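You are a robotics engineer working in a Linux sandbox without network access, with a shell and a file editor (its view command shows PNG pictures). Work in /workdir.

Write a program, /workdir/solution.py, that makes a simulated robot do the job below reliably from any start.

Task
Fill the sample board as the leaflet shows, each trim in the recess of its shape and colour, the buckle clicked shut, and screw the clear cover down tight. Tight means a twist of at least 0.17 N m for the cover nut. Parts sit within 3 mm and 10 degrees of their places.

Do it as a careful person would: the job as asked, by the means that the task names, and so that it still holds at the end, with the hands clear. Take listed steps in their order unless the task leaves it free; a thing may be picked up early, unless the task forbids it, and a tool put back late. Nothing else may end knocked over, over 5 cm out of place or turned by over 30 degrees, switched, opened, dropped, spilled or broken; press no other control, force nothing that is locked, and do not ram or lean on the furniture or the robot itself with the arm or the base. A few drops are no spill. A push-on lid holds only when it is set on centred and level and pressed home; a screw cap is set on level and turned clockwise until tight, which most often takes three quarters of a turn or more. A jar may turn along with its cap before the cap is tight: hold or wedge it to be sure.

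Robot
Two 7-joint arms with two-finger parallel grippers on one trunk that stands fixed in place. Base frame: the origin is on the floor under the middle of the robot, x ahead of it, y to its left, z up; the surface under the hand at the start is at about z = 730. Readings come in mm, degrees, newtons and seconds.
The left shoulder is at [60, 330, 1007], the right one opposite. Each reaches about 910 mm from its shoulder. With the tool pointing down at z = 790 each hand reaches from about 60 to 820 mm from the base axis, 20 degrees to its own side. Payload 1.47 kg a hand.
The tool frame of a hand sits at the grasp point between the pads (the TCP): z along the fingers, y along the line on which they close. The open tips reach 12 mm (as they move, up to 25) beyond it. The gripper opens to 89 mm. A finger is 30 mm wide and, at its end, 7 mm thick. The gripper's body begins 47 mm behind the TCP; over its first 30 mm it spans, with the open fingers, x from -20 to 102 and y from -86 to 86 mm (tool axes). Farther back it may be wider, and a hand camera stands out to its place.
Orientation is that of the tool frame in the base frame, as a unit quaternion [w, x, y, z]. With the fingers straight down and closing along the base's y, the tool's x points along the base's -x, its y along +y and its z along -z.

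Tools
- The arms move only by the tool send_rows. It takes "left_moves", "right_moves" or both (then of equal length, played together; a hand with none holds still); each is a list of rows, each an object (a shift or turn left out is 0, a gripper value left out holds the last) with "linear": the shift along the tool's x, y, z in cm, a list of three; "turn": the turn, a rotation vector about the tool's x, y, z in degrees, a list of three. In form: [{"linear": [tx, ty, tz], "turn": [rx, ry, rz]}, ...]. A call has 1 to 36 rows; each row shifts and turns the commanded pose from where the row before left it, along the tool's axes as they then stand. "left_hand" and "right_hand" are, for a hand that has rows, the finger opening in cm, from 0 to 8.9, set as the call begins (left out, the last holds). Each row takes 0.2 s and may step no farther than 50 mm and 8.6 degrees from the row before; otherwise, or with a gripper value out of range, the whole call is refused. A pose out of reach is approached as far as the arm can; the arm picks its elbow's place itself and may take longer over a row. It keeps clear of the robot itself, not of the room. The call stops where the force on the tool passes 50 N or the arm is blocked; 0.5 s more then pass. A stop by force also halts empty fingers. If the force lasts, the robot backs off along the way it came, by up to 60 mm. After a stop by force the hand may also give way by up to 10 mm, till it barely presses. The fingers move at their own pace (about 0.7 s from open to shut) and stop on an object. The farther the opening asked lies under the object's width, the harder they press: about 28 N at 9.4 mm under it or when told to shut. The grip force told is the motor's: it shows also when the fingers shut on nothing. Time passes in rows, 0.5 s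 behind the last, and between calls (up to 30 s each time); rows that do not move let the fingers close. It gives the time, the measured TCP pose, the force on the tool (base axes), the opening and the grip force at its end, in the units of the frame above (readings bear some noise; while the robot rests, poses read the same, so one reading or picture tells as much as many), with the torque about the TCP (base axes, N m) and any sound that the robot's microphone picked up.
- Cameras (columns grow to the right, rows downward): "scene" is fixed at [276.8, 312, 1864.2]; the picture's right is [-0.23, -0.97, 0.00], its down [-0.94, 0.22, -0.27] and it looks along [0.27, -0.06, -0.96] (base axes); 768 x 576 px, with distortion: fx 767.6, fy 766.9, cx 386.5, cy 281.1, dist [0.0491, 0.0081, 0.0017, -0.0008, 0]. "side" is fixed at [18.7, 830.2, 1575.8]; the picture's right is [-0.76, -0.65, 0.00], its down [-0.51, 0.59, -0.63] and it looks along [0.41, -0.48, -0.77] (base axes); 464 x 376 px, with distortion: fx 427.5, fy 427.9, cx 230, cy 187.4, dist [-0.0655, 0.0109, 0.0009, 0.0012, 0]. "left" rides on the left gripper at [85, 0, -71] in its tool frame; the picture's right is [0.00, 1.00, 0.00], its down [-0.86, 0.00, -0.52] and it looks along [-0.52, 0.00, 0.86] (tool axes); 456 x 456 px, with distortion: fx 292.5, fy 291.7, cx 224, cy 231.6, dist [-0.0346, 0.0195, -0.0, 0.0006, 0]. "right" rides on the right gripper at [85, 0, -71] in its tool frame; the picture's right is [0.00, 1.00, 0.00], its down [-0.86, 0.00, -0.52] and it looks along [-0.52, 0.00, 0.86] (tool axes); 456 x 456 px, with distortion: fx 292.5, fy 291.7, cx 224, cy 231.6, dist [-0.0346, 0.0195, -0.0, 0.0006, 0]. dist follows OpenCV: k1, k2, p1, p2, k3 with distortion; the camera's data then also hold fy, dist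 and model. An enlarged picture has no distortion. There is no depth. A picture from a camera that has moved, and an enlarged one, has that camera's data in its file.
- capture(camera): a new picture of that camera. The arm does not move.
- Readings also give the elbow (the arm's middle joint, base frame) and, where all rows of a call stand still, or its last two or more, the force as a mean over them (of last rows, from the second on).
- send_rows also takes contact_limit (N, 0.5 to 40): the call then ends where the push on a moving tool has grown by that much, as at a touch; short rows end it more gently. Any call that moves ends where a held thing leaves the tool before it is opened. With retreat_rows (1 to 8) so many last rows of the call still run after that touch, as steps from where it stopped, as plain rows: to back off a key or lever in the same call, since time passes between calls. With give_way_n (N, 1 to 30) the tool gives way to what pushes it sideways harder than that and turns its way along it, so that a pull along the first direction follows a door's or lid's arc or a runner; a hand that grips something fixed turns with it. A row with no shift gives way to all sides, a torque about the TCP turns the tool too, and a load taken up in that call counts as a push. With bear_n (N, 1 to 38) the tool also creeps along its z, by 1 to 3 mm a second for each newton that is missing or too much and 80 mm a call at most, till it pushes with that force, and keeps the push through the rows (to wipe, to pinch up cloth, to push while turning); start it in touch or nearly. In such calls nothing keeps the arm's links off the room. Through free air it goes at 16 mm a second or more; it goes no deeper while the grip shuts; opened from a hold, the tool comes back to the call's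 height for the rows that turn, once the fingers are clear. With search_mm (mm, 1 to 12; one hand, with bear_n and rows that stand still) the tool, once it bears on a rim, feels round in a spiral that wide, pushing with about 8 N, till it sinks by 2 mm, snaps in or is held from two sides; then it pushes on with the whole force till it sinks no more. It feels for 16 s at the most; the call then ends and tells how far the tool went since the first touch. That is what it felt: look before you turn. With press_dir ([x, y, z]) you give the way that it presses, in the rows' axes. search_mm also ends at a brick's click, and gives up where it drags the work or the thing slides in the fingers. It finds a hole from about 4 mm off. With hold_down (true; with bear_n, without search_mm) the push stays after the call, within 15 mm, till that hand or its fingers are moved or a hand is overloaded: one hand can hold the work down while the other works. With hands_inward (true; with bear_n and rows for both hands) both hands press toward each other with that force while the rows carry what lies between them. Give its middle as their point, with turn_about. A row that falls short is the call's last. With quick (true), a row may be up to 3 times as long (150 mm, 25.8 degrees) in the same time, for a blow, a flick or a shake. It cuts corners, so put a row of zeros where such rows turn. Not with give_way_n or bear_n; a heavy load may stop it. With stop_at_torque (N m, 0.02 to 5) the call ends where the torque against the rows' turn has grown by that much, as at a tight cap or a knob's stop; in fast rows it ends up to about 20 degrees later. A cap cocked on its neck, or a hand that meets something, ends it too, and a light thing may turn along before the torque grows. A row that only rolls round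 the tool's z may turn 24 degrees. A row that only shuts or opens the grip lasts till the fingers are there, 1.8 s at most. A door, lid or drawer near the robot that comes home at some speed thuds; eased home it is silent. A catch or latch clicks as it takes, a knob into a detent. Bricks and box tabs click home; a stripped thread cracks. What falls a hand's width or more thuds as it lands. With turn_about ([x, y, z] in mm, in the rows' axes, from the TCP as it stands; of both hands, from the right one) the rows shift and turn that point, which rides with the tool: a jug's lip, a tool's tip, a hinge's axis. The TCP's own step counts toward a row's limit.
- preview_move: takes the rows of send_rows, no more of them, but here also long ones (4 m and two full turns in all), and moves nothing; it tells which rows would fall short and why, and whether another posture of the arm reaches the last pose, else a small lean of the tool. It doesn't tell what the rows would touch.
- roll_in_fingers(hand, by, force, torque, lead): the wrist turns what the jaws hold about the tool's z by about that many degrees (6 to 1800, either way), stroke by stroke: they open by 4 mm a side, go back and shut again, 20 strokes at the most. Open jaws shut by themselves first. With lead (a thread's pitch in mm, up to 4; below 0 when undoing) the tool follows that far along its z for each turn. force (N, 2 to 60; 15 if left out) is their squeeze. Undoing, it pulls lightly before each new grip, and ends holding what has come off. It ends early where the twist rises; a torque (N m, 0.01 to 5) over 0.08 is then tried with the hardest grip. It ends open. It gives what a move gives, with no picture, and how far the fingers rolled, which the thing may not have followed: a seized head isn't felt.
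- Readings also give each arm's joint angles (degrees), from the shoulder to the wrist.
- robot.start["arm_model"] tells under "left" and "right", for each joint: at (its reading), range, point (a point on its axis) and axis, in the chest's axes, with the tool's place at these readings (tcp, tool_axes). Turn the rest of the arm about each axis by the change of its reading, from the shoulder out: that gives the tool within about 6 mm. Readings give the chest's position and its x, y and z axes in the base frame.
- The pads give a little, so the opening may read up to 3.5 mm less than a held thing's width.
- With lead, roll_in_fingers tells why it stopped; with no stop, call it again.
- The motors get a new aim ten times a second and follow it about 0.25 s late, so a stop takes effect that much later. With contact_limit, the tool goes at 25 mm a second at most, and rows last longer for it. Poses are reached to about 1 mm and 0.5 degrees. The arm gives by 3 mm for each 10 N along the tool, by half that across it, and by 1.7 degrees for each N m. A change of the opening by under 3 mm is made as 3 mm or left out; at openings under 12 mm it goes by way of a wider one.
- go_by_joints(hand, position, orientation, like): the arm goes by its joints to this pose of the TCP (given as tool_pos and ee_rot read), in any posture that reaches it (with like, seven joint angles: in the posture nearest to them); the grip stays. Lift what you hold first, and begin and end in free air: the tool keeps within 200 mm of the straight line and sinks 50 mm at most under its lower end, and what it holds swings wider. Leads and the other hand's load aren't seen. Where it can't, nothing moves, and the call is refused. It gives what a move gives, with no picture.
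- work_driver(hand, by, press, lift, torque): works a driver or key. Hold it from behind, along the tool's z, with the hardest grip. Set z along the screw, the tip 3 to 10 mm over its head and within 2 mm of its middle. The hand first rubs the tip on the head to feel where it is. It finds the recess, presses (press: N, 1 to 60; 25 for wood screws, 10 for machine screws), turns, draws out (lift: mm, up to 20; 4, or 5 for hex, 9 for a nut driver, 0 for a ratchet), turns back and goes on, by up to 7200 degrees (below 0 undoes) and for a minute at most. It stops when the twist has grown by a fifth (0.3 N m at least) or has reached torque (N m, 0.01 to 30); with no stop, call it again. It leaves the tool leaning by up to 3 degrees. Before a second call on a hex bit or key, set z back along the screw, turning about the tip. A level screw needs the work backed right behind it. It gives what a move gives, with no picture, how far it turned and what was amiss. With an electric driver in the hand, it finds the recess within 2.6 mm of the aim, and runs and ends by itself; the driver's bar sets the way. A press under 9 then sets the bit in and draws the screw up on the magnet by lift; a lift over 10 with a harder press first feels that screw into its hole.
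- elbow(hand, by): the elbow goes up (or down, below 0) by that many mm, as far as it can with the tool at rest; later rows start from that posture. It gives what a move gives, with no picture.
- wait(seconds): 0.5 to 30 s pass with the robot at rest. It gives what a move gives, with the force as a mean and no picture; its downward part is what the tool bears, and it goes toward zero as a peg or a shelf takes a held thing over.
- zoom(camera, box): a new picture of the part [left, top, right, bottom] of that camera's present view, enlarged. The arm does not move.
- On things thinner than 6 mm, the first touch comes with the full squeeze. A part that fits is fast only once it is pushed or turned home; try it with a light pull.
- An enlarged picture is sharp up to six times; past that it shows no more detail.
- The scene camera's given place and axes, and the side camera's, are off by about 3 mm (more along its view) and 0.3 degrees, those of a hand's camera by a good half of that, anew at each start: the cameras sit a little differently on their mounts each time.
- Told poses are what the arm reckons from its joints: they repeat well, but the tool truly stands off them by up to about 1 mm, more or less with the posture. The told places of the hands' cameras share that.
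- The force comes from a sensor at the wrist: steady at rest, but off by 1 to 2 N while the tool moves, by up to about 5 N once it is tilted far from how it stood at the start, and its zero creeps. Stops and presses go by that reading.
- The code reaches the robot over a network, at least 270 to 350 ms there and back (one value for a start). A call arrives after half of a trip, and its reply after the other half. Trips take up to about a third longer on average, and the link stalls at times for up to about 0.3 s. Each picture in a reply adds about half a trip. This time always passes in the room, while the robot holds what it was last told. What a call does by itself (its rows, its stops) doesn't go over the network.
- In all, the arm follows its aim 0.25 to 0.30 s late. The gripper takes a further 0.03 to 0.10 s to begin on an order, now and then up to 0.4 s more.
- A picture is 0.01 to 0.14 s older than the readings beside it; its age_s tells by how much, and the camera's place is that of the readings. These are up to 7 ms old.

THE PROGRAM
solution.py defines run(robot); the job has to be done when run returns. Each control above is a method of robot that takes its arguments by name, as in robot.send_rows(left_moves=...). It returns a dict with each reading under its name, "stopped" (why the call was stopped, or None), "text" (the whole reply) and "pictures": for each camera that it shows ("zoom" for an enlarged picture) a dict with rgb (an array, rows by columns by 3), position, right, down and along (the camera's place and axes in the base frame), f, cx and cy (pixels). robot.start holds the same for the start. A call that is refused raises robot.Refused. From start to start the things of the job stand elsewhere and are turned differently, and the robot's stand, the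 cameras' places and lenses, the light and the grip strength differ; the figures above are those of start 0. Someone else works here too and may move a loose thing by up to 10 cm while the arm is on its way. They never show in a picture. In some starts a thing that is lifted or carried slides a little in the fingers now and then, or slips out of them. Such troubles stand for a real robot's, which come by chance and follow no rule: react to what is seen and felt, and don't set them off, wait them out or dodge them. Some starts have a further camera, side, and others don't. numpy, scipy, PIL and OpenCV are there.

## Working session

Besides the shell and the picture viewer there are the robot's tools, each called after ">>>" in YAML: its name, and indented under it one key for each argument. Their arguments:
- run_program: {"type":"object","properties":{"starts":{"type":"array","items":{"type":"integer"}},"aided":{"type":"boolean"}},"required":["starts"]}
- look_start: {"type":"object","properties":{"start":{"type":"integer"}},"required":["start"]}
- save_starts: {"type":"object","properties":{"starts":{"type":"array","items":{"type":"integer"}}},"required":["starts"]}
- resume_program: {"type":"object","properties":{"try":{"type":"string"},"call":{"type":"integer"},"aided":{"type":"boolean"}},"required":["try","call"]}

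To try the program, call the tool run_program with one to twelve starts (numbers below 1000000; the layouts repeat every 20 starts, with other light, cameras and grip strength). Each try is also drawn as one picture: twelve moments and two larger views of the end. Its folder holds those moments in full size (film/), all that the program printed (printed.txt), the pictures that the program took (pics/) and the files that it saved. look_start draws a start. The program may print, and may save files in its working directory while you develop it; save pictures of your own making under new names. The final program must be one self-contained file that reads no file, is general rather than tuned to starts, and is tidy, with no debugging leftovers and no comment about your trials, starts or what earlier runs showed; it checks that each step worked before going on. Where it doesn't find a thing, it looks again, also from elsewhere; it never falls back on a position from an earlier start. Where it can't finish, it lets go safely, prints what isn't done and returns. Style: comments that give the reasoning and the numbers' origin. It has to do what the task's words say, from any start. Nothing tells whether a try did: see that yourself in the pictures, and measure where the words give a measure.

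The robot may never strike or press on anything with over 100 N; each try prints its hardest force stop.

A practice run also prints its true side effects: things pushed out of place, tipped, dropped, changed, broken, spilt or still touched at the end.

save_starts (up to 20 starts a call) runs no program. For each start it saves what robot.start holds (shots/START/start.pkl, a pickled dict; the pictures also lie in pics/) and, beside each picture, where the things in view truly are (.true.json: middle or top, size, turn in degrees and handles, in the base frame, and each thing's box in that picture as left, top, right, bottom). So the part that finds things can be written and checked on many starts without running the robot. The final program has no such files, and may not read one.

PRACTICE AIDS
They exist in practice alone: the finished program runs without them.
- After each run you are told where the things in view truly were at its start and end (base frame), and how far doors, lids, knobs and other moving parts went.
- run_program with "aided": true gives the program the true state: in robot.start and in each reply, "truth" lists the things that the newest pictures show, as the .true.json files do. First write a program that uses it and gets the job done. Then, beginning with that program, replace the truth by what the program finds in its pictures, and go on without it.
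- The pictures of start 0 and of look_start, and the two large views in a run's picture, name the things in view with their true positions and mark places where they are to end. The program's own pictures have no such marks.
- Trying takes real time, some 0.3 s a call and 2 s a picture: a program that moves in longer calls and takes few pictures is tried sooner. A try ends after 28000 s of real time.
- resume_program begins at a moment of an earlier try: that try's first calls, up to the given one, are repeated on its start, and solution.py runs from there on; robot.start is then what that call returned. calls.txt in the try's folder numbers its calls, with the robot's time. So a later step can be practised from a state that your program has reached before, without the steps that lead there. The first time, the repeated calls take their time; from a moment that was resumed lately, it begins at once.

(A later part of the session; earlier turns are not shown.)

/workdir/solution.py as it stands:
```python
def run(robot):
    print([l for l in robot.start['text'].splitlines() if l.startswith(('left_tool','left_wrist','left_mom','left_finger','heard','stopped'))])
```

>>> resume_program:
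  try: "050_start156"
  call: 627

```text
start 156: the program ran to its end; ended at 1305 s after 0 calls; force stops 0; side effects: none; picture: runs/052_start156/film.png
truly, at the start (base frame, mm): sample rope lock middle [402.0, 90.0, 736.0], turned 130.0 degrees; sample rope lock middle [408.0, -206.0, 736.0], turned -21.0 degrees; sample rope lock middle [445.0, -18.0, 736.0], turned 3.0 degrees; sample rope lock middle [543.0, -243.0, 736.0], turned -114.0 degrees; sample rope lock middle [478.0, -133.0, 736.0], turned -78.0 degrees; narrow ladder buckle middle [545.0, -50.0, 753.0], turned -90.0 degrees; medium ladder buckle middle [545.0, -110.0, 753.0], turned -90.0 degrees; wide ladder buckle middle [545.0, 25.0, 753.0], turned -90.0 degrees; narrow strap ring middle [610.0, 35.0, 752.0], turned -90.0 degrees; medium strap ring middle [610.0, -110.0, 752.0], turned -90.0 degrees; wide strap ring middle [610.0, -35.0, 752.0], turned -90.0 degrees; barrel toggle middle [362.0, -57.0, 743.0], turned -168.0 degrees; barrel toggle middle [413.0, 22.0, 743.0], turned 122.0 degrees; barrel toggle middle [596.0, -170.0, 737.0], turned -170.0 degrees; buckle socket middle [375.0, -112.0, 737.0], turned -12.0 degrees; board cover middle [544.0, 570.0, 743.0], turned -6.0 degrees
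truly, at the end (base frame, mm): sample rope lock middle [639.0, 352.0, 748.0], turned -89.0 degrees; sample rope lock middle [639.0, 302.0, 748.0], turned -90.0 degrees; sample rope lock middle [640.0, 252.0, 748.0], turned -90.0 degrees; sample rope lock middle [640.0, 201.0, 748.0], turned -89.0 degrees; sample rope lock middle [640.0, 151.0, 748.0], turned -90.0 degrees; narrow ladder buckle middle [577.0, 370.0, 746.0], turned -89.0 degrees; medium ladder buckle middle [577.0, 332.0, 746.0], turned -89.0 degrees; wide ladder buckle middle [578.0, 284.0, 746.0], turned -90.0 degrees; narrow strap ring middle [578.0, 229.0, 745.0], turned -90.0 degrees; medium strap ring middle [578.0, 189.0, 745.0], turned -90.0 degrees; wide strap ring middle [579.0, 140.0, 745.0], turned -90.0 degrees; barrel toggle middle [507.0, 355.0, 755.0], turned 89.0 degrees; barrel toggle middle [507.0, 317.0, 755.0], turned 90.0 degrees; barrel toggle middle [507.0, 278.0, 755.0], turned -83.0 degrees; buckle socket middle [508.0, 208.0, 749.0], turned 1.0 degrees; board cover middle [565.0, 251.0, 783.0], turned -89.0 degrees
['left_tool_pos: [662.4, 114.8, 823.3]', 'left_wrist_force: [-0.7, -0.1, -0.4]', 'left_moment: [0.0, -0.11, -0.03]', 'left_finger_gap: 32.0']
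```

```bash
cd /workdir && cp dev/solution_050.py solution.py
```

```text
(no output)
```

```bash
cd /workdir && cmp solution.py dev/solution_050.py && echo same; cat dev/probe.py; ls; ls -d */ | head; sed -n 1,400p src/g_job.py
```

```text
same
def run(robot):
    print([l for l in robot.start['text'].splitlines() if l.startswith(('left_tool','left_wrist','left_mom','left_finger','heard','stopped'))])
dev
pics
runs
shots
solution.py
src
start0
dev/
pics/
runs/
shots/
src/
start0/


# ---------------------------------------------------------------- the job

TRIES = 12          # setbacks after which a thing is given up
TIGHT = 0.19        # N m: the 0.17 that is asked, and 0.02 for the sensor's noise
NUT_GRIP = 6 + tip_reach(NUT.width)     # the TCP over a nut's foot, with the tips on its knurl
NUT_GAP = 32        # the open jaws pass round a nut with 5 mm to spare


def is_over_seat(shape, off):
    """The task allows 3 mm and 10 degrees; a third of that is kept for errors of measurement."""
    return norm(off[:2, 3]) < 2 and abs(wrap(yaw_of(off), 180 if shape.round else 360)) < 6


def sits_home(shape, off):
    """Whether a trim is down in its recess.  On the rim, one side at least lies 3 mm too high."""
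    highest = apply(off, shape.points * (1, 1, 0))[:, 2].max()
    return is_over_seat(shape, off) and highest < RECESS_DEPTH / 2 and tilt_of(off) < 6


def fit_in_recess(views, shape, seat):
    """A trim's pose in its recess or on the rim.  Glints on its bevels may mislead a first fit."""
    def fits_from(offsets, reach):
        return [refine(views, shape, shift(*offset) @ seat, freedom, reach, edges=proud_edges)
                for offset in offsets]

    freedom = (3, 3, 2, 6, 6, 0 if shape.round else 6)
    fits = fits_from([(0, 0, 0), (0, 0, 2)], 1.5)
    if best_of(fits).support < 0.65:
        fits += fits_from(arc(1, 0, 315, step=45), 1.0)
    return best_of(fits)


class Job(Handler):
    """The leaflet's steps.  Each one checks its own result and raises Setback if it is wanting."""

    def __init__(self, robot):
        super().__init__(robot)
        bench = self.bench
        self.troubles = (Setback, robot.Refused)
        # For each thing, its step and what has to be done before it.
        self.steps = {trim: (self.seat_trim, []) for trim in bench.trims}
        self.steps[bench.plug] = self.shut_buckle, [bench.socket]
        self.steps[bench.cover] = self.lay_cover, bench.trims + [bench.plug]
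        self.steps.update({nut: (self.screw_down, [bench.cover]) for nut in bench.nuts})

    def next_thing(self):
        for thing, (_, before) in self.steps.items():
            if not thing.done and thing.setbacks < TRIES and all(other.done for other in before):
                return thing
        return None

    def work(self):
        upset = True        # what is known of the bench cannot be trusted
        while thing := self.next_thing():
            step, _ = self.steps[thing]
            try:
                if not self.ready:
                    self.get_ready()
                if upset or thing.pose is None:
                    self.empty_hands()
                    self.survey(thing)
                if thing.setbacks and self.bench.in_gap(thing) and not self.gap_widened:
                    self.widen_gap(thing)
                    self.survey(thing)
                step(thing)
                thing.done, upset = True, False
            except self.troubles as trouble:
                print(f"Setback with the {thing.name}: {trouble}.")
                thing.setbacks, upset = thing.setbacks + 1, True

    def finish(self):
        for tidy_up in (self.empty_hands, self.stand_back):
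            with suppress(*self.troubles):
                tidy_up()
        undone = ", ".join(thing.name for thing in self.steps if not thing.done)
        print(f"Not done: {undone}." if undone else "The board is filled and its cover is tight.")

    # ---- the trims

    def is_seated(self, trim, tool=None):
        """Look closely at a trim in its recess or on it, from over the tool that has let it go."""
        arm, bench = self.fitter, self.bench
        trim.pose = bench.board @ trim.seat
        tool, gap = (arm.over(trim.pose, 30), 60) if tool is None else (tool, None)
        views = self.two_views(arm, tool, trim.middle, 60, gap, leaving=True)
        bench.track_board(views)
        seat = bench.board @ trim.seat
        fit = fit_in_recess(views, trim.shape, seat)
        if fit.support < 0.58:      # an empty recess has under half of its trim's edges
            self.locate(arm, trim, views)
            return False
        trim.pose = cross_hole(views, fit.pose) if trim.shape is TOGGLE else fit.pose
        trim.placed = trim.done = sits_home(trim.shape, inv(seat) @ trim.pose)
        return trim.done

    def bring_over(self, seat):
        """Hold a thing over its place and measure both from there, so that errors cancel."""
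        arm = self.fitter
        self.travel(arm, shift(z=18) @ arm.bringing(self.bench.board @ seat))
        view = arm.look(apply(self.bench.board @ seat, (0, 0, RECESS_DEPTH)), 70)
        self.bench.track_board([view], arm.hold.thing.shape.at(arm.carried()))
        arm.see_hold()

    def slide_off_rim(self, trim):
        """Move a trim that hangs on the rim toward its low side; True if it then sits."""
        arm, off = self.fitter, inv(self.bench.board @ trim.seat) @ trim.pose
        if not (is_over_seat(trim.shape, off) and tilt_of(off) > 2):
            return False
        # 1.3 mm is one and a half times the recess's play.
        downhill = shift(*1.3 * trim.pose[:2, 2] / norm(trim.pose[:2, 2]))
        for grasp in Planner(self.bench, *self.arms).with_room(trim, square_grasps(trim)):
            if arm.reaches(grasp.tool):
                self.seize(arm, trim, grasp)
                arm.rise(1.2)       # the tips may bear 4 N on the board and would drag it along
                arm.move(downhill @ arm.aim @ turn(z=wrap(yaw_of(off), 180)), pace=0.5)
                arm.release()
                return self.is_seated(trim, arm.aim)
        return False

    def seat_trim(self, trim):
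        arm, bench = self.fitter, self.bench
        self.uncover()
        if apart(trim.pose, bench.board @ trim.seat) < 3 and self.is_seated(trim):
            return
        for _ in range(3):
            trim.seat = self.fetch(trim, trim.seat)
            self.bring_over(trim.seat)
            # The rim stops it 3 mm up; finger tips that hold it low stop it on the way down.
            tips = inv(arm.hold.pose)[2, 3] - tip_reach(arm.gap)
            slack = np.clip(RECESS_DEPTH - tips / 2, 1.5, 2.4)
            arm.ease_in(bench.board @ trim.seat, 0.6, slack)
            arm.release()
            if self.is_seated(trim, arm.aim) or any(self.slide_off_rim(trim) for _ in range(2)):
                return
        raise Setback("it does not go into its recess")

    def check_trims(self):
        """Later work may have disturbed a trim: look over them all, and closer where in doubt."""
        views, doubtful = self.measure_board(), []
        for trim in self.bench.trims:
            fit = fit_in_recess(views, trim.shape, trim.pose)
            if fit.support < 0.55 or not sits_home(trim.shape, inv(trim.pose) @ fit.pose):
                doubtful.append(trim)
        for trim in doubtful:
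            trim.placed = trim.done = False
            self.seat_trim(trim)
        if doubtful:
            self.measure_board()

    # ---- the buckle

    def plug_offset(self):
        """Measure how far the plug's middle stands from the socket's."""
        arm, socket, plug = self.fitter, self.bench.socket, self.bench.plug
        buckle = socket.pose @ shift(15, 0, 5)
        tool = arm.over(buckle, 25, arm.wrist)
        views = self.two_views(arm, tool, buckle[:3, 3], 60, gap=70, leaving=True)
        self.bench.track_board(views)
        found = fit_in_recess(views, SOCKET, socket.pose)
        views = [view.without([apply(found.pose, SOCKET.points)], 0.3) for view in views]
        guesses = (found.pose @ shift(out) @ PLUG_HOME for out in range(0, 32, 2))
        fit = best_of(refine(views, PLUG, guess, (3, 1, 0.3, 0, 0, 3), 1.5, found.pose[:3, :3])
                      for guess in guesses)
        if min(found.support, fit.support) < 0.5:
            plug.lose()
        plug.pose = fit.pose
        return (inv(found.pose) @ fit.pose)[0, 3]

    def start_plug(self, plug):
        """Lay the plug before the mouth, where the board sets its height, and slide it in."""
        arm, bench = self.fitter, self.bench
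        before = bench.socket.seat @ shift(SOCKET_HALF + PLUG_HALF + 3, 0, RECESS_DEPTH)
        self.fetch(plug, before)
        self.bring_over(before)
        arm.lower(bench.board @ before, above=12)
        arm.release()
        # The edges of the half-shut fingers come down 4 mm behind its head and push it
        # until the prongs start to bend, 2.5 mm from home.
        behind = bench.board @ before @ shift(PLUG_HALF + FINGER_HALF + 4, 0, 2.5 + tip_reach(14))
        tool, way = self.squarely(behind, (0, 180)), 4 + apart(before, plug.seat) - 2.5
        self.travel(arm, shift(z=12) @ tool, 14)
        if not arm.move(tool, pace=4, contact_limit=4):
            raise Setback("the fingers met something behind the plug")
        arm.move(shift(*-way * behind[:3, 0]) @ tool, pace=3, contact_limit=3)
        plug.pose, plug.placed = bench.board @ plug.seat, True

    def shut_buckle(self, plug):
        """A push would slide the light board away, so the jaws squeeze the buckle end to end."""
        def spanning(gap):
            """The finger at the socket's tail stays in place as the gap shrinks."""
            tool = socket.pose @ shift(gap / 2 - SOCKET_HALF, 0, RECESS_DEPTH + 2 + tip_reach(gap))
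            return self.squarely(tool, (90, -90))

        arm, socket = self.fitter, self.bench.socket
        if not plug.placed:
            self.start_plug(plug)
        length = self.plug_offset() + SOCKET_HALF + PLUG_HALF
        shut = PLUG_HOME[0, 3] + SOCKET_HALF + PLUG_HALF
        if length > WIDE_OPEN - 6:
            plug.placed = False
            raise Setback("it did not enter the socket")
        self.travel(arm, shift(z=20) @ spanning(length), length + 8)
        if not arm.move(spanning(length), pace=3, contact_limit=5):
            raise Setback("the fingers met something beside the buckle")
        arm.sounds = ""
        for gap in np.arange(length, shut, -3):     # the gripper's smallest step
            arm.move(spanning(gap), gap=gap)
        arm.move(spanning(shut), gap=shut - SQUEEZE)
        arm.send([arm.aim] * 3)
        arm.grip(length + 8)
        # Unless they catch, the prongs push the plug out again by 1 to 2.5 mm.
        if self.plug_offset() > PLUG_HOME[0, 3] + (1.0 if "snap" in arm.sounds else 0.35):
            raise Setback("the buckle did not click")
        self.is_seated(socket)      # if the squeeze has lifted it, its own step comes up again

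    # ---- the cover

    def measure_cover(self):
        cover = self.bench.cover
        views = self.wide_views(cover.pose, 160)
        fit = plainer(*(refine_around(views, COVER, cover.pose, 10, freedom, 3.0)
                        for freedom in ((9, 9, 9, 0, 0, 5), ANY_WAY)))
        if fit.support < 0.5:
            cover.lose()
        cover.pose = fit.pose

    def carry_cover(self, goal):
        """Bring the cover 20 mm over a pose or its half turn, which looks the same; gives which."""
        def swing(way):
            first, last = (arm.linkage.polar(pose @ grasp) for pose in way)
            heading, _, _, roll = (last - first)[:4]
            return abs(heading + roll)

        arm, cover, width = self.fitter, self.bench.cover, KNOB.width
        self.measure_cover()
        # With the hand along the cover, its camera sees both long sides of the frame.
        grasp = shift(z=KNOB.free + tip_reach(width)) @ DOWN
        ways = [(cover.pose @ turn(z=first), goal @ turn(z=last))
                for first, last in itertools.product((0, 180), repeat=2)]
        ways = [way for way in ways if all(arm.reaches(pose @ grasp) for pose in way)]
        if not ways:
            raise Setback("the hand cannot get at the cover's knob")
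        cover.pose, goal = min(ways, key=swing)
        self.take(arm, cover, Grasp(cover.pose @ grasp, width, width + 16, "square"))
        self.travel(arm, shift(z=20) @ arm.bringing(goal))
        return goal

    def uncover(self):
        """A cover that has slipped onto the board goes back while there is work under it."""
        bench, arm = self.bench, self.fitter
        if bench.cover_came_from is not None and bench.covered():
            arm.lower(self.carry_cover(bench.cover_came_from))
            arm.release()

    def level_cover(self, seat):
        """Hold the cover level over its seat, even if it turns in the fingers; gives its goal."""
        arm, board = self.fitter, self.bench.board
        for _ in range(4):
            before = arm.hold.pose
            fit = refine([arm.see_hold()], BOARD, board, (3, 3, 0.3, 0, 0, 1))
            goal = (fit.pose if fit.support > 0.6 else board) @ seat
            if norm(rotation_of(inv(before) @ arm.hold.pose)) < 2:      # 5 mm at its ends
                return goal
            self.travel(arm, shift(z=20) @ arm.bringing(goal))
        raise Setback("it keeps turning in the fingers")

    def lay_cover(self, cover):
        arm, bench = self.fitter, self.bench
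        if not bench.covered():
            bench.cover_came_from = cover.pose
        self.check_trims()
        seat = inv(bench.board) @ self.carry_cover(bench.board @ cover.seat)
        # The studs' chamfers catch the holes from 1.9 mm off, which a turn of 0.65 degrees uses up.
        nudges = [turn(z=spin) for spin in (0, 0.5, -0.5, 0, 1, -1)]
        nudges += [shift(*aside) for aside in arc(1.5, 0, 270, step=90)]
        for nudge in nudges:
            goal = self.level_cover(seat)
            if arm.lower(goal @ nudge, above=STUD.height + 3) < 3:
                break
            arm.move(shift(z=20) @ arm.bringing(goal), pace=8)
        else:
            raise Setback("its holes do not find the studs")
        arm.release()
        self.measure_cover()
        # Hung on one stud, its middle would lie 6 mm too high and it would tilt by 2 degrees.
        off = inv(goal) @ cover.pose
        if norm(off[:2, 3]) > 4 or off[2, 3] > 3.5 or tilt_of(off) > 1.2:
            raise Setback("it does not lie on the posts")
        cover.placed = True

    # ---- the nuts

    def set_on_stud(self, nut):
        arm, bench = self.fitter, self.bench
        seat = self.fetch(nut, nut.seat)
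        stud = bench.board @ seat @ shift(z=-COVER_THICK)
        self.travel(arm, arm.bringing(stud @ shift(z=STUD.height + 22)))    # the stud still shows
        view = arm.look(apply(stud, STUD.middle), 20)
        fit = refine_around([view], STUD, stud, 4, (3, 3, 0.3, 0, 0, 0), 1.0)
        if fit.support < 0.45:
            raise Setback("its stud is not where it was")
        arm.see_hold()
        if not arm.ease_in(fit.pose @ shift(z=THREAD_START), step=1.0, slack=3, above=8, push=6):
            raise Setback("it does not go over its stud")
        arm.rise(-3, pace=1, contact_limit=6)
        arm.release()
        nut.placed = True

    def free_rolls(self, nut):
        """The longest range of the wrist's roll over a nut in which the hand meets nothing."""
        def is_free(roll):
            hand = apply(self.fitter.over(nut.pose, NUT_GRIP, roll), hand_points(NUT_GAP))
            return self.bench.headroom(heights, hand) > 0

        heights, rolls = widen(self.bench.heights(nut), 5), range(335, 34, -10)
        ranges = [list(group) for free, group in itertools.groupby(rolls, is_free) if free]
        if max(map(len, ranges), default=0) < 9:    # tightening takes strokes of 80 degrees
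            raise Setback("there is no room to turn it")
        return max(ranges, key=len)

    def grip_nut(self, nut, roll):
        """Wind the open hand back, measure the nut and grip it on its axis.

        Gives the twist that the mere grip puts on it.
        """
        arm, views = self.fitter, []
        for stop in (roll - 70, roll):
            arm.roll(arm.wrist - stop)
            views.append(arm.look(nut.middle, 22))
        guesses = (shift(*nut.pose[:3, 3] + (0, 0, z)) for z in (0, -2, 2, 4))
        fit = best_of(refine(views, NUT, guess, (3, 3, 3, 0, 0, 0)) for guess in guesses)
        if fit.support < 0.5:
            nut.lose()
        nut.pose = fit.pose
        arm.move(arm.over(nut.pose, NUT_GRIP, roll))
        at_rest = arm.moment[2]
        arm.grip(NUT.width - SQUEEZE)
        return arm.moment[2] - at_rest

    def turn_nut(self, angle, pace, torque):
        """Turn the gripped nut and let go; True if the twist rose by that torque on the way."""
        arm = self.fitter
        stopped = not arm.roll(angle, pace, stop_at_torque=float(torque))
        resisted = stopped and "torque" in arm.stopped
        arm.grip(NUT_GAP)
        return resisted

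    def screw_down(self, nut):
        arm = self.fitter
        if not nut.placed:
            self.set_on_stud(nut)
        first, *_, last = self.free_rolls(nut)
        around = arm.over(nut.pose, NUT_GRIP, np.clip(arm.wrist, last, first))
        if apart(arm.aim, around) > 10 or abs(wrap(yaw_of(arm.aim) - yaw_of(around))) > 10:
            self.travel(arm, shift(z=20) @ around, NUT_GAP)
        if not arm.move(around, pace=4, gap=NUT_GAP, contact_limit=5):
            raise Setback("the fingers met something beside it")
        seat = self.bench.board @ nut.seat
        # From the thread's start it is 5.5 turns down to the cover; ten are allowed for.
        for _ in range(10 * 360 // (first - last)):
            self.grip_nut(nut, first)
            height = nut.pose[2, 3] - seat[2, 3]
            if height > 4:
                arm.rise(-1.2)      # the arm's give makes this 4 N, for the thread to take
            # Running free, it takes under 0.04 N m.
            if not self.turn_nut(first - last, 20, 0.08):
                continue
            if height > 2.5:
                print(f"The {nut.name} binds too early; turning it back.")
                self.grip_nut(nut, last + 70)
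                self.turn_nut(last + 70 - first, 20, 0.3)
                continue
            # The pads slip on the knurl near 0.26 N m, which keeps the thread from harm.
            self.grip_nut(nut, first)
            self.turn_nut(80, 4, 0.3)
            # A fresh grip and a slow turn then prove that it bears the twist that is asked.
            preload = self.grip_nut(nut, first)
            if self.turn_nut(60, 2, max(TIGHT - preload, 0.05)):
                return
        raise Setback("it does not come tight")


def run(robot):
    job = Job(robot)
    try:
        job.work()
    finally:
        job.finish()
```

```bash
cd /workdir && ls runs | tail -20; ls runs/050_start156; sed -n 620,740p runs/050_start156/calls.txt | cut -c1-220; cat runs/050_start156/printed.txt
```

```text
045_start145
045_start146
046_start135
047_start135
048_start135
049_start135
050_start147
050_start148
050_start149
050_start150
050_start151
050_start152
050_start153
050_start154
050_start155
050_start156
050_start157
050_start158
051_start156
052_start156
calls.txt
film
film.png
pics
printed.txt
solution.py
620 1295.6 s zoom
621 1297.5 s send_rows
622 1297.9 s zoom
623 1299.4 s send_rows
624 1300.8 s send_rows
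625 1302.1 s send_rows
626 1303.4 s send_rows
627 1304.8 s send_rows
628 1312.7 s send_rows
629 1313.2 s zoom
630 1317.2 s send_rows
631 1317.6 s zoom
632 1321.0 s send_rows
633 1323.2 s send_rows
634 1323.6 s zoom
635 1325.2 s send_rows
636 1326.9 s send_rows
637 1335.2 s send_rows
638 1337.7 s send_rows
639 1338.2 s zoom
640 1338.8 s zoom
641 1340.8 s send_rows
642 1343.4 s send_rows
643 1345.1 s send_rows
644 1346.6 s send_rows
645 1347.7 s send_rows
646 1349.4 s send_rows
647 1349.7 s zoom
648 1351.7 s send_rows
649 1352.1 s zoom
650 1353.7 s send_rows
651 1355.0 s send_rows
652 1356.2 s send_rows
653 1361.0 s send_rows
654 1362.3 s send_rows
655 1365.7 s send_rows
656 1366.1 s zoom
657 1368.0 s send_rows
658 1368.4 s zoom
659 1369.9 s send_rows
660 1371.2 s send_rows
661 1372.4 s send_rows
662 1377.6 s send_rows
663 1379.0 s send_rows
664 1382.3 s send_rows
665 1382.7 s zoom
666 1384.7 s send_rows
667 1385.1 s zoom
668 1386.5 s send_rows
669 1387.9 s send_rows
670 1389.0 s send_rows
671 1395.3 s send_rows
672 1396.7 s send_rows
673 1400.2 s send_rows
674 1400.5 s zoom
675 1402.5 s send_rows
676 1402.9 s zoom
677 1404.5 s send_rows
678 1406.0 s send_rows
679 1412.8 s send_rows
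680 1415.0 s send_rows
681 1418.3 s send_rows
682 1418.7 s zoom
683 1420.6 s send_rows
684 1421.0 s zoom
685 1422.5 s send_rows
686 1423.8 s send_rows
687 1429.4 s send_rows
688 1430.8 s send_rows
689 1434.1 s send_rows
690 1434.5 s zoom
691 1436.5 s send_rows
692 1436.9 s zoom
693 1438.3 s send_rows
694 1439.9 s send_rows
695 1445.6 s send_rows
696 1447.8 s send_rows
697 1451.2 s send_rows
698 1451.6 s zoom
699 1453.6 s send_rows
700 1453.9 s zoom
701 1455.4 s send_rows
702 1456.8 s send_rows
703 1462.8 s send_rows
704 1465.0 s send_rows
705 1468.3 s send_rows
706 1468.8 s zoom
707 1470.7 s send_rows
708 1471.1 s zoom
709 1472.6 s send_rows
710 1473.9 s send_rows
711 1475.8 s send_rows
712 1477.2 s send_rows
713 1478.4 s send_rows
714 1478.8 s zoom
715 1480.8 s send_rows
716 1481.2 s zoom
717 1482.7 s send_rows
718 1484.0 s send_rows
719 1486.0 s send_rows
720 1487.4 s send_rows
721 1489.0 s send_rows
722 1489.3 s zoom
723 1491.3 s send_rows
724 1491.7 s zoom
725 1493.1 s send_rows
726 1494.5 s send_rows
727 1496.6 s send_rows
728 1497.9 s send_rows
729 1503.7 s send_rows
730 1506.2 s go_by_joints
The board is filled and its cover is tight.
```

```bash
cd /workdir && wc -l src/*; cat src/d_*.py
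```

```text
   292 src/a_geometry.py
   196 src/b_vision.py
   380 src/c_finding.py
   400 src/d_arm.py
   510 src/e_bench.py
   273 src/f_handler.py
   390 src/g_job.py
  2441 total


# ---------------------------------------------------------------- the arms

TABLE_Z = 730.0         # from the task's text
DOWN = turn(y=180)      # the tool with its fingers straight down
FINGER_HALF = 15.5      # half a finger's width
WIDE_OPEN = 88.7        # what the open jaws read
SQUEEZE = 12.0          # the full grip comes at 9.4 mm under a thing's width, or when told to shut
RELEASE = 7.0           # the jaws let go by opening twice as much as their pads give


def tip_reach(gap):
    """How far the finger tips stand beyond the TCP; they swing on an arc."""
    return np.interp(gap, (0, 15, 25, 35, 45, 55, 70, WIDE_OPEN),
                     (23.9, 25.0, 24.8, 24.3, 23.1, 21.6, 18.4, 12.2))


def finger_solids(gap, margin=0.0):
    """Plate, rib and links of both fingers in the tool's frame."""
    tip, inner, outer = tip_reach(gap) + margin, gap / 2 - margin, gap / 2 + margin
    half = FINGER_HALF + margin
    plate = box((-half, half), (inner, outer + 7.6), (tip - 42, tip))
    rib = box((-8 - margin, 8 + margin), (inner, outer + 13), (tip - 42, tip - 8))
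    links = np.vstack([box((-15, 15), (inner - 2, outer + 22), (tip - 40,)),
                       box((-15, 15), (max(inner - 25, 0), max(outer + 25, 62)), (-47,))])
    return [solid * (1, side, 1) for solid in (plate, rib, links) for side in (1, -1)]


@cache
def hand_points(gap):
    """Points spread through the hand and wrist, in the tool's frame."""
    tip, pad, half = tip_reach(gap), gap / 2, FINGER_HALF
    # For each block, the points' spacing and its spans in x, y and z.
    blocks = [(3, (-half, half), (pad, pad + 7.6), (tip - 9, tip)),             # finger tip
              (6, (-half, half), (pad, pad + 13), (tip - 40, tip - 9)),         # finger
              (10, (-15, 15), (pad, max(pad + 25, 62)), (-47, tip - 40)),       # links
              (15, (-28, 28), (0, 55), (-82, -47)),                             # body
              (15, (70, 112), (0, 17), (-105, -62)),                            # camera
              (30, (-56, 70), (0, 55), (-330, -82))]                            # wrist
    points = np.vstack([box(*(np.linspace(*span, int(np.ptp(span) / step) + 2) for span in spans))
                        for step, *spans in blocks])
    return np.vstack([points, points * (1, -1, 1)])


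def open_finger_tips():
    """The rubber pads and the plates behind them when the hand is wide open."""
    solids = []
    for half, end, faces in ((15.0, 10.8, (44.8, 47.3)), (15.55, 12.2, (47.0, 52.2))):
        solid = prism(rounded(-half, half, -25, end, 3.6), *faces)[:, [0, 2, 1]]
        solids += [solid, solid * (1, -1, 1)]
    return Shape(solids)


def tip_edges(view, shape, pose):
    points, normals = visible_edges(view, shape, pose, spacing=0.7)
    near_the_end = points[:, 2] > -3    # farther up, the rib and the links break the outline
    return points[near_the_end], normals[near_the_end]


def told_pose(picture):
    pose = shift(*(picture["position"] - np.array([0, 0, TABLE_Z])))
    axes = np.column_stack([picture["right"], picture["down"], picture["along"]])
    pose[:3, :3] = Rotation.from_matrix(axes).as_matrix()
    return pose


class Camera:
    """Takes enlarged pictures only, since they come without distortion."""

    def __init__(self, robot, name):
        picture = robot.start["pictures"][name]
        self.robot, self.name = robot, name
        self.whole = View(picture["rgb"], told_pose(picture), picture["f"],
                          (picture["cx"], picture["cy"]))
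        self.error = np.eye(4)      # its true pose in the frame of the told one

    def window(self, left, top, right, bottom):
        bounds = [int(left), int(top), int(right), int(bottom)]
        picture = self.robot.zoom(camera=self.name, box=bounds)["pictures"]["zoom"]
        self.whole.pose = told_pose(picture)
        return View(picture["rgb"], self.whole.pose @ self.error, picture["f"],
                    (picture["cx"], picture["cy"]), self.whole.table)

    def look(self, point, radius):
        """A picture of the ball round a point; past six times, enlarging shows no more."""
        size = self.whole.size
        share = np.clip(2 * radius / max(self.whole.pixel_size(point), 0.1) / size.min(), 1 / 6, 1)
        half = np.floor(size * share / 2)
        middle = np.clip(np.rint(self.whole.project(point)), half, size - half)
        return self.window(*(middle - half), *(middle + half))

    def overview(self, times):
        """Everything in view, pieced together from times x times overlapping pictures."""
        size, focal, centre = self.whole.size, self.whole.focal * times, self.whole.centre * times
        rgb = np.zeros((*size[::-1] * times, 3), np.uint8)
        for place in np.array(list(np.ndindex(times, times))):
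            tile = self.window(*np.maximum(place * size / times - 2, 0),
                               *np.minimum((place + 1) * size / times + 2, size))
            scale = focal / tile.focal
            cv2.warpAffine(tile.rgb, np.c_[scale * np.eye(2), centre - scale * tile.centre],
                           rgb.shape[1::-1], rgb, borderMode=cv2.BORDER_TRANSPARENT)
        view = View(rgb, tile.pose, focal, centre, self.whole.table)
        view.blind = ~rgb.any(2)
        return view


class Linkage:
    """An arm's joints, from the model that the robot gives."""

    def __init__(self, start, side):
        model = start["arm_model"][side]
        chest = np.subtract(start["chest position"], (0, 0, TABLE_Z))
        self.readings, self.range = np.array(model["at"]), np.array(model["range"])
        self.points = model["point"] + chest
        self.axes = model["axis"] / norm(model["axis"], axis=1, keepdims=True)
        self.tool = shift(*(model["tcp"] + chest))
        self.tool[:3, :3] = np.transpose(model["tool_axes"])
        self.shoulder = self.points[0, :2]

    def forward(self, joints):
        """The tool's pose, and a point on each joint's axis with that axis."""
        moved, points, axes = np.eye(4), [], []
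        for point, axis, angle in zip(self.points, self.axes, joints - self.readings):
            points.append(apply(moved, point))
            axes.append(moved[:3, :3] @ axis)
            moved = moved @ shift(*point) @ turn(*axis * angle) @ shift(*-point)
        return moved @ self.tool, np.array(points), np.array(axes)

    def polar(self, tool):
        """Bearing and distance from the shoulder, height, the wrist's roll and two leans."""
        away = tool[:2, 3] - self.shoulder
        local = turn(z=-bearing(away)) @ tool @ DOWN
        axis = np.cross((0, 0, 1), local[:3, 2])
        lean = axis / (norm(axis) + 1e-9) * tilt_of(local)
        roll = yaw_of(turn(*-lean) @ local) % 360
        return np.array([bearing(away), norm(away), tool[2, 3], roll, *lean[:2]])

    def from_polar(self, heading, distance, z, roll, lean_x=0.0, lean_y=0.0):
        return (level(*self.shoulder, z, heading) @ shift(distance) @ turn(lean_x, lean_y)
                @ turn(z=roll) @ DOWN)

    def posture(self, tool, spare=6.0):
        """Joint angles for a pose with the elbow up and no joint at its stop, or None."""
        heading, _, _, roll = self.polar(tool)[:4]
        sign = np.sign(self.axes[0, 2])
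        low, high = self.range[:, 0] + spare, self.range[:, 1] - spare
        low[3], low[5] = 24, 8      # keep off the stretched elbow and the straight wrist
        joints = np.clip([sign * heading, 30, 0, 100, 0, 70, sign * (180 - roll)], low, high)
        for _ in range(15):
            reached, points, axes = self.forward(joints)
            # A radian of error weighs as much as 300 mm.
            swing = np.radians(rotation_of(tool @ inv(reached)))
            miss = np.r_[tool[:3, 3] - reached[:3, 3], 300 * swing]
            if norm(miss) < 0.5:
                return joints
            rates = np.c_[np.cross(axes, reached[:3, 3] - points), 300 * axes].T
            rates[:, 2] = 0         # the upper arm does not roll, which keeps the elbow up
            step = np.degrees(rates.T @ np.linalg.solve(rates @ rates.T + 100 * np.eye(6), miss))
            joints = np.clip(joints + step * min(1, 30 / abs(step).max()), low, high)
        return None

    def hides(self, tool, camera):
        """The share of the table in reach that the links, 90 mm in radius, hide from a camera."""
        chain = np.vstack([self.forward(self.posture(tool))[1], tool[:3, 3]])
        links = np.linspace(chain[:-1], chain[1:], 8).reshape(-1, 3) - camera[:3, 3]
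        rays = box(range(200, 801, 20), range(-600, 601, 20), (0,)) - camera[:3, 3]
        rays /= norm(rays, axis=1, keepdims=True)
        return (norm(np.cross(rays[:, None], links), axis=2).min(1) < 90).mean()


# What a hand holds, its pose in the tool's frame, and its width between the jaws.
Hold = namedtuple("Hold", "thing pose width")


class Arm:
    """One arm with its hand and camera."""

    def __init__(self, robot, side):
        self.robot, self.side = robot, side
        self.linkage, self.camera = Linkage(robot.start, side), Camera(robot, side)
        self.sounds = ""
        self.read(robot.start)
        self.aim = self.pose        # the commanded pose, on which rows build
        self.mount = inv(self.pose) @ self.camera.whole.pose
        self.hold = None
        # It rests folded beside the trunk, out of the other's way; or else stretched out along
        # the aisle, if the scene camera then sees a tenth more of the table.
        outward, scene = 1 if side == "left" else -1, told_pose(robot.start["pictures"]["scene"])
        self.folded = self.linkage.from_polar(70 * outward, 330, 320, 180)
        stretched = self.linkage.from_polar(90 * outward, 620, 320, 180)
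        gain = self.linkage.hides(self.folded, scene) - self.linkage.hides(stretched, scene)
        self.rest = stretched if gain > 0.1 else self.folded

    def read(self, reply):
        w, x, y, z = reply[self.side + "_ee_rot"]
        self.pose = shift(*np.subtract(reply[self.side + "_tool_pos"], (0, 0, TABLE_Z)))
        self.pose[:3, :3] = Rotation.from_quat([x, y, z, w]).as_matrix()
        self.gap = reply[self.side + "_finger_gap"]
        self.moment = np.array(reply[self.side + "_moment"])
        self.joints = np.array(reply[self.side + "_joint angles"])
        self.stopped = reply.get("stopped")
        lines = reply["text"].splitlines()
        self.sounds += "".join(line for line in lines if line.startswith("heard"))
        return reply

    @property
    def wrist(self):
        """The wrist's roll as commanded; 180 is the middle of its range."""
        return self.linkage.polar(self.aim)[3]

    # ---- its camera

    def look(self, point=None, radius=None):
        """A picture of a place, or of all in view, blind to the hand itself."""
        self.camera.whole.pose = self.pose @ self.mount @ self.camera.error
        view = self.camera.overview(2) if point is None else self.camera.look(point, radius)
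        self.pose = self.camera.whole.pose @ inv(self.mount)
        hand = finger_solids(self.gap, 0.8) + [box((-38, 38), (-55, 55), (-60, -45))]
        return view.without([apply(self.pose, solid) for solid in hand], 0)

    def calibrate(self):
        """Find how the camera sits on its mount from how it sees the open fingers."""
        self.camera.error = np.eye(4)
        views = [self.look(apply(self.pose, (0, y, 3)), 27) for y in (45, -45)]
        for view in views:
            view.pose, view.blind = self.mount, np.zeros_like(view.blind)
        tips, axes = open_finger_tips(), self.mount[:3, :3]
        # The told place is off by up to 4 mm across the view and twice that along it.
        guesses = box((-2.5, 0, 2.5), (-2.5, 0, 2.5), (-4, 0, 4)) @ axes.T
        fit = best_of(refine(views, tips, shift(*guess), (5, 5, 5, 0, 0, 0), 1.5, axes, tip_edges)
                      for guess in guesses)
        fit = refine(views, tips, fit.pose, (5, 5, 5, 0, 0, 0.3), 0.5, axes, tip_edges)
        self.camera.error = inv(fit.pose @ self.mount) @ self.mount
        return fit.support

    def true_up(self, views, board):
        """Find the camera's tilt, since the fingers fix its lines of sight only at their tips.

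        Two opposite views, the second from where the hand stands, have to agree on the board.
        """
        for _ in range(3):
            first, second = (refine([view], BOARD, board, (9, 9, 1, 0, 0, 3)) for view in views)
            off = (first.pose - second.pose)[:3, 3] @ self.pose[:3, :3] / 2
            x, y, _ = np.degrees(off / views[1].pose[2, 3])
            from_tips = shift(z=-8) @ self.mount @ self.camera.error
            change = inv(from_tips) @ turn(-y, x) @ from_tips
            self.camera.error = self.camera.error @ change
            for view in views:
                view.pose = view.pose @ change

    # ---- moves

    def reaches(self, tool):
        """Whether the hand gets to a pose and 50 mm over it, off its stop and both shoulders."""
        x, y, _ = apply(tool, hand_points(50)).T
        return (15 < self.linkage.polar(tool)[3] < 345
                and norm(np.c_[x, abs(y)] - abs(self.linkage.shoulder), axis=1).min() > 135
                and all(self.linkage.posture(shift(z=z) @ tool) is not None for z in (50, 0)))

    def over(self, pose, height, roll=180):
        """The tool straight down, so high over a pose."""
        heading, distance, z = self.linkage.polar(shift(*pose[:3, 3]) @ DOWN)[:3]
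        return self.linkage.from_polar(heading, distance, z + height, roll)

    def has_handy(self, spot):
        """Whether a spot is in easy reach, with room between the shoulders to turn the hand."""
        own, other = norm(spot - self.linkage.shoulder * [(1, 1), (1, -1)], axis=1)
        return 280 < own < 660 and other > 280

    def send(self, poses, gap=None, **options):
        """One call of rows through these poses.  True unless it was stopped."""
        steps = [inv(last) @ pose for last, pose in zip([self.aim] + poses, poses)]
        options[self.side + "_moves"] = [{"linear": (step[:3, 3] / 10).tolist(),
                                          "turn": rotation_of(step).tolist()} for step in steps]
        if gap is not None:
            options[self.side + "_hand"] = float(np.clip(gap / 10, 0, 8.9))
        stopped = self.read(self.robot.send_rows(**options))["stopped"]
        if stopped or norm((self.pose - poses[-1])[:3, 3]) > 5:
            self.aim = self.pose
        else:
            # Reckoning drifts over long ways while the arm dithers by 0.3 mm round its
            # aim, so the reading is trusted the more, the farther the hand has gone.
            trust = min(0.2 + norm(poses[-1][:3, 3] - self.aim[:3, 3]) / 300, 0.7)
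            self.aim = between(poses[-1], self.pose, trust)
        return not stopped

    def move(self, *goals, pace=40.0, **options):
        """Straight through some poses, by pace mm and 8 degrees a row (50 and 8.6 are allowed)."""
        poses, last = [], self.aim
        for goal in goals:
            change = inv(last) @ goal
            count = int(max(norm(change[:3, 3]) / pace, norm(rotation_of(change)) / 8)) + 1
            poses += [between(last, goal, k / count) for k in range(1, count + 1)]
            last = goal
        return all(self.send(poses[k:k + 36], **options) for k in range(0, len(poses), 36))

    def rise(self, height, **options):
        return self.move(shift(z=height) @ self.aim, **options)

    def roll(self, angle, pace=20.0, **options):
        """Turn about the fingers' axis, clockwise as seen from above."""
        count = int(abs(angle) / pace - 0.01) + 1
        poses = [self.aim @ turn(z=angle * k / count) for k in range(1, count + 1)]
        return self.send(poses, **options)

    def grip(self, gap):
        self.send([self.aim], gap)

    def raise_elbow(self):
        """Left to itself the elbow sags sideways over many moves."""
        if abs(np.prod(np.sin(np.radians(self.joints[1:3])))) > 0.4:
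            self.read(self.robot.elbow(hand=self.side, by=300))

    def wound_up(self):
        """Whether the elbow has gone the wrong way round the shoulder's upright axis."""
        return abs(self.joints[0]) > 150

    def unfold(self, goal):
        """Go by joints, into the posture that all plans reckon with."""
        x, y, z, w = Rotation.from_matrix(goal[:3, :3]).as_quat().tolist()
        self.read(self.robot.go_by_joints(
            hand=self.side, position=(goal[:3, 3] + (0, 0, TABLE_Z)).tolist(),
            orientation=[w, x, y, z], like=self.linkage.posture(goal).tolist()))
        self.aim = goal

    def set_out(self, goal):
        """Swing from the rest toward a goal by joints: rows would wind the shoulder to its stop.

        At this height the hand would meet the other arm at a bearing of more than 55 degrees.
        """
        first, last = self.linkage.polar(self.rest), self.linkage.polar(goal)
        last = np.r_[np.clip(last[:2], (-55, 380), (55, 540)), first[2:]]
        for place in np.linspace(first, last, int(abs(last[0] - first[0]) / 70) + 2)[1:]:
            self.unfold(self.linkage.from_polar(*place))

    def route(self, goal, step, aside=0.0):
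        """Poses on or beside an arc round the shoulder, on which the wrist keeps off its stop."""
        first, last = self.linkage.polar(self.aim), self.linkage.polar(goal)
        in_mm = np.array([np.radians(first[1] + last[1]) / 2, 1])   # for bearing and distance
        way = (last - first)[:2] * in_mm
        count = int(max(norm(way) / step, *abs(last - first) / (6, 70, 70, 14, 14, 14))) + 2
        places = np.linspace(first, last, count)
        places[:, :2] += aside * turn(z=bearing(way))[:2, 1] / in_mm
        return [self.linkage.from_polar(*place) for place in places]

    # ---- with a thing in the hand

    def bringing(self, pose):
        """The tool's pose that brings the held thing to a pose."""
        return pose @ inv(self.hold.pose)

    def carried(self):
        """The held thing's pose."""
        return self.pose @ self.hold.pose

    def feel_hold(self):
        """Check that the jaws span what they should; pads that give read up to 3.5 mm short."""
        if self.hold and abs(self.gap - self.hold.width) >= 4:
            raise Setback(f"the {self.hold.thing.name} has slipped")

    def see_hold(self):
        """Measure how the held thing sits; gives the picture."""
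        shape = self.hold.thing.shape
        if shape is COVER:
            view = self.look()
            fit = fit_held_cover(view, self.pose, self.carried())
        else:
            view = self.look(apply(self.carried(), shape.middle), shape.radius + 8)
            view.blind[:] = False
            fit = fit_held_part(view, self.pose, self.carried(), shape, self.gap)
        self.feel_hold()
        if fit.support < 0.4:
            raise Setback(f"the {self.hold.thing.name} has slid in the fingers")
        self.hold = self.hold._replace(pose=inv(self.pose) @ fit.pose)
        return view

    def lower(self, pose, above=6.0, push=3.0):
        """Bring the held thing down to a pose, the last few mm slowly; tell how high it stops."""
        if self.aim[2, 3] < self.bringing(pose)[2, 3] + above - 1:
            self.rise(2.5)      # it may be bearing on something, and must not be dragged over it
        self.move(shift(z=above) @ self.bringing(pose), pace=5, contact_limit=6)
        self.feel_hold()
        self.move(shift(z=-2.5) @ self.bringing(pose), pace=1, contact_limit=push)
        self.feel_hold()
        return self.carried()[2, 3] - pose[2, 3]

    def ease_in(self, pose, step, slack, **how):
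        """Lower the held thing into its place, and a step aside if it lands on the rim.

        The jaws centre it, so it is likeliest off along the pads.
        """
        nudges = ((0, 0), (-1, 0), (1, 0), (0, 1), (0, -1), (-2, 0), (2, 0), (0, 0))
        return any(self.lower(shift(*self.aim[:2, :2] @ nudge * step) @ pose, **how) < slack
                   for nudge in nudges)

    def release(self):
        """Let go and stop pressing, since tips that open while they bear on the board shake it."""
        self.hold.thing.pose, width, self.hold = self.carried(), self.hold.width, None
        self.rise(max(self.pose[2, 3] - self.aim[2, 3], 0), gap=width + RELEASE)
```

```bash
cd /workdir && cp dev/probe.py solution.py
```

```text
(no output)
```

>>> resume_program:
  try: "050_start156"
  call: 709

```text
start 156: the program ran to its end; ended at 1473 s after 0 calls; force stops 0; side effects: none; picture: runs/053_start156/film.png
truly, at the start (base frame, mm): sample rope lock middle [402.0, 90.0, 736.0], turned 130.0 degrees; sample rope lock middle [408.0, -206.0, 736.0], turned -21.0 degrees; sample rope lock middle [445.0, -18.0, 736.0], turned 3.0 degrees; sample rope lock middle [543.0, -243.0, 736.0], turned -114.0 degrees; sample rope lock middle [478.0, -133.0, 736.0], turned -78.0 degrees; narrow ladder buckle middle [545.0, -50.0, 753.0], turned -90.0 degrees; medium ladder buckle middle [545.0, -110.0, 753.0], turned -90.0 degrees; wide ladder buckle middle [545.0, 25.0, 753.0], turned -90.0 degrees; narrow strap ring middle [610.0, 35.0, 752.0], turned -90.0 degrees; medium strap ring middle [610.0, -110.0, 752.0], turned -90.0 degrees; wide strap ring middle [610.0, -35.0, 752.0], turned -90.0 degrees; barrel toggle middle [362.0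, -57.0, 743.0], turned -168.0 degrees; barrel toggle middle [413.0, 22.0, 743.0], turned 122.0 degrees; barrel toggle middle [596.0, -170.0, 737.0], turned -170.0 degrees; buckle socket middle [375.0, -112.0, 737.0], turned -12.0 degrees; board cover middle [544.0, 570.0, 743.0], turned -6.0 degrees
truly, at the end (base frame, mm): sample rope lock middle [639.0, 352.0, 748.0], turned -89.0 degrees; sample rope lock middle [639.0, 303.0, 748.0], turned -90.0 degrees; sample rope lock middle [640.0, 252.0, 748.0], turned -90.0 degrees; sample rope lock middle [639.0, 201.0, 748.0], turned -90.0 degrees; sample rope lock middle [640.0, 152.0, 748.0], turned -91.0 degrees; narrow ladder buckle middle [577.0, 370.0, 746.0], turned -90.0 degrees; medium ladder buckle middle [577.0, 332.0, 746.0], turned -89.0 degrees; wide ladder buckle middle [578.0, 285.0, 746.0], turned -90.0 degrees; narrow strap ring middle [578.0, 230.0, 745.0], turned -91.0 degrees; medium strap ring middle [578.0, 189.0, 745.0], turned -90.0 degrees; wide strap ring middle [578.0, 140.0, 745.0], turned -90.0 degrees; barrel toggle middle [507.0, 356.0, 755.0], turned 89.0 degrees; barrel toggle middle [508.0, 318.0, 755.0], turned 90.0 degrees; barrel toggle middle [507.0, 279.0, 755.0], turned -84.0 degrees; buckle socket middle [507.0, 210.0, 749.0], turned 0.0 degrees; board cover middle [565.0, 252.0, 783.0], turned -90.0 degrees
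['left_tool_pos: [469.1, 388.3, 806.0]', 'left_wrist_force: [-1.1, -0.3, 0.0]', 'left_moment: [0.05, -0.16, -0.03]', 'left_finger_gap: 31.7']
```

>>> resume_program:
  try: "050_start156"
  call: 720

```text
start 156: the program ran to its end; ended at 1488 s after 0 calls; force stops 0; side effects: none; picture: runs/054_start156/film.png
truly, at the start (base frame, mm): sample rope lock middle [402.0, 90.0, 736.0], turned 130.0 degrees; sample rope lock middle [408.0, -206.0, 736.0], turned -21.0 degrees; sample rope lock middle [445.0, -18.0, 736.0], turned 3.0 degrees; sample rope lock middle [543.0, -243.0, 736.0], turned -114.0 degrees; sample rope lock middle [478.0, -133.0, 736.0], turned -78.0 degrees; narrow ladder buckle middle [545.0, -50.0, 753.0], turned -90.0 degrees; medium ladder buckle middle [545.0, -110.0, 753.0], turned -90.0 degrees; wide ladder buckle middle [545.0, 25.0, 753.0], turned -90.0 degrees; narrow strap ring middle [610.0, 35.0, 752.0], turned -90.0 degrees; medium strap ring middle [610.0, -110.0, 752.0], turned -90.0 degrees; wide strap ring middle [610.0, -35.0, 752.0], turned -90.0 degrees; barrel toggle middle [362.0, -57.0, 743.0], turned -168.0 degrees; barrel toggle middle [413.0, 22.0, 743.0], turned 122.0 degrees; barrel toggle middle [596.0, -170.0, 737.0], turned -170.0 degrees; buckle socket middle [375.0, -112.0, 737.0], turned -12.0 degrees; board cover middle [544.0, 570.0, 743.0], turned -6.0 degrees
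truly, at the end (base frame, mm): sample rope lock middle [639.0, 352.0, 748.0], turned -89.0 degrees; sample rope lock middle [639.0, 303.0, 748.0], turned -90.0 degrees; sample rope lock middle [640.0, 252.0, 748.0], turned -90.0 degrees; sample rope lock middle [639.0, 201.0, 748.0], turned -90.0 degrees; sample rope lock middle [640.0, 152.0, 748.0], turned -91.0 degrees; narrow ladder buckle middle [577.0, 370.0, 746.0], turned -90.0 degrees; medium ladder buckle middle [577.0, 332.0, 746.0], turned -89.0 degrees; wide ladder buckle middle [578.0, 285.0, 746.0], turned -90.0 degrees; narrow strap ring middle [578.0, 230.0, 745.0], turned -90.0 degrees; medium strap ring middle [578.0, 189.0, 745.0], turned -90.0 degrees; wide strap ring middle [581.0, 141.0, 748.0], turned -83.0 degrees; barrel toggle middle [507.0, 356.0, 755.0], turned 89.0 degrees; barrel toggle middle [507.0, 318.0, 755.0], turned 90.0 degrees; barrel toggle middle [507.0, 279.0, 755.0], turned -84.0 degrees; buckle socket middle [507.0, 209.0, 749.0], turned 0.0 degrees; board cover middle [565.0, 252.0, 783.0], turned -90.0 degrees
['left_tool_pos: [469.0, 388.5, 805.3]', 'left_wrist_force: [-1.1, -0.3, 0.2]', 'left_moment: [0.05, -0.16, -0.03]', 'left_finger_gap: 31.7']
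```

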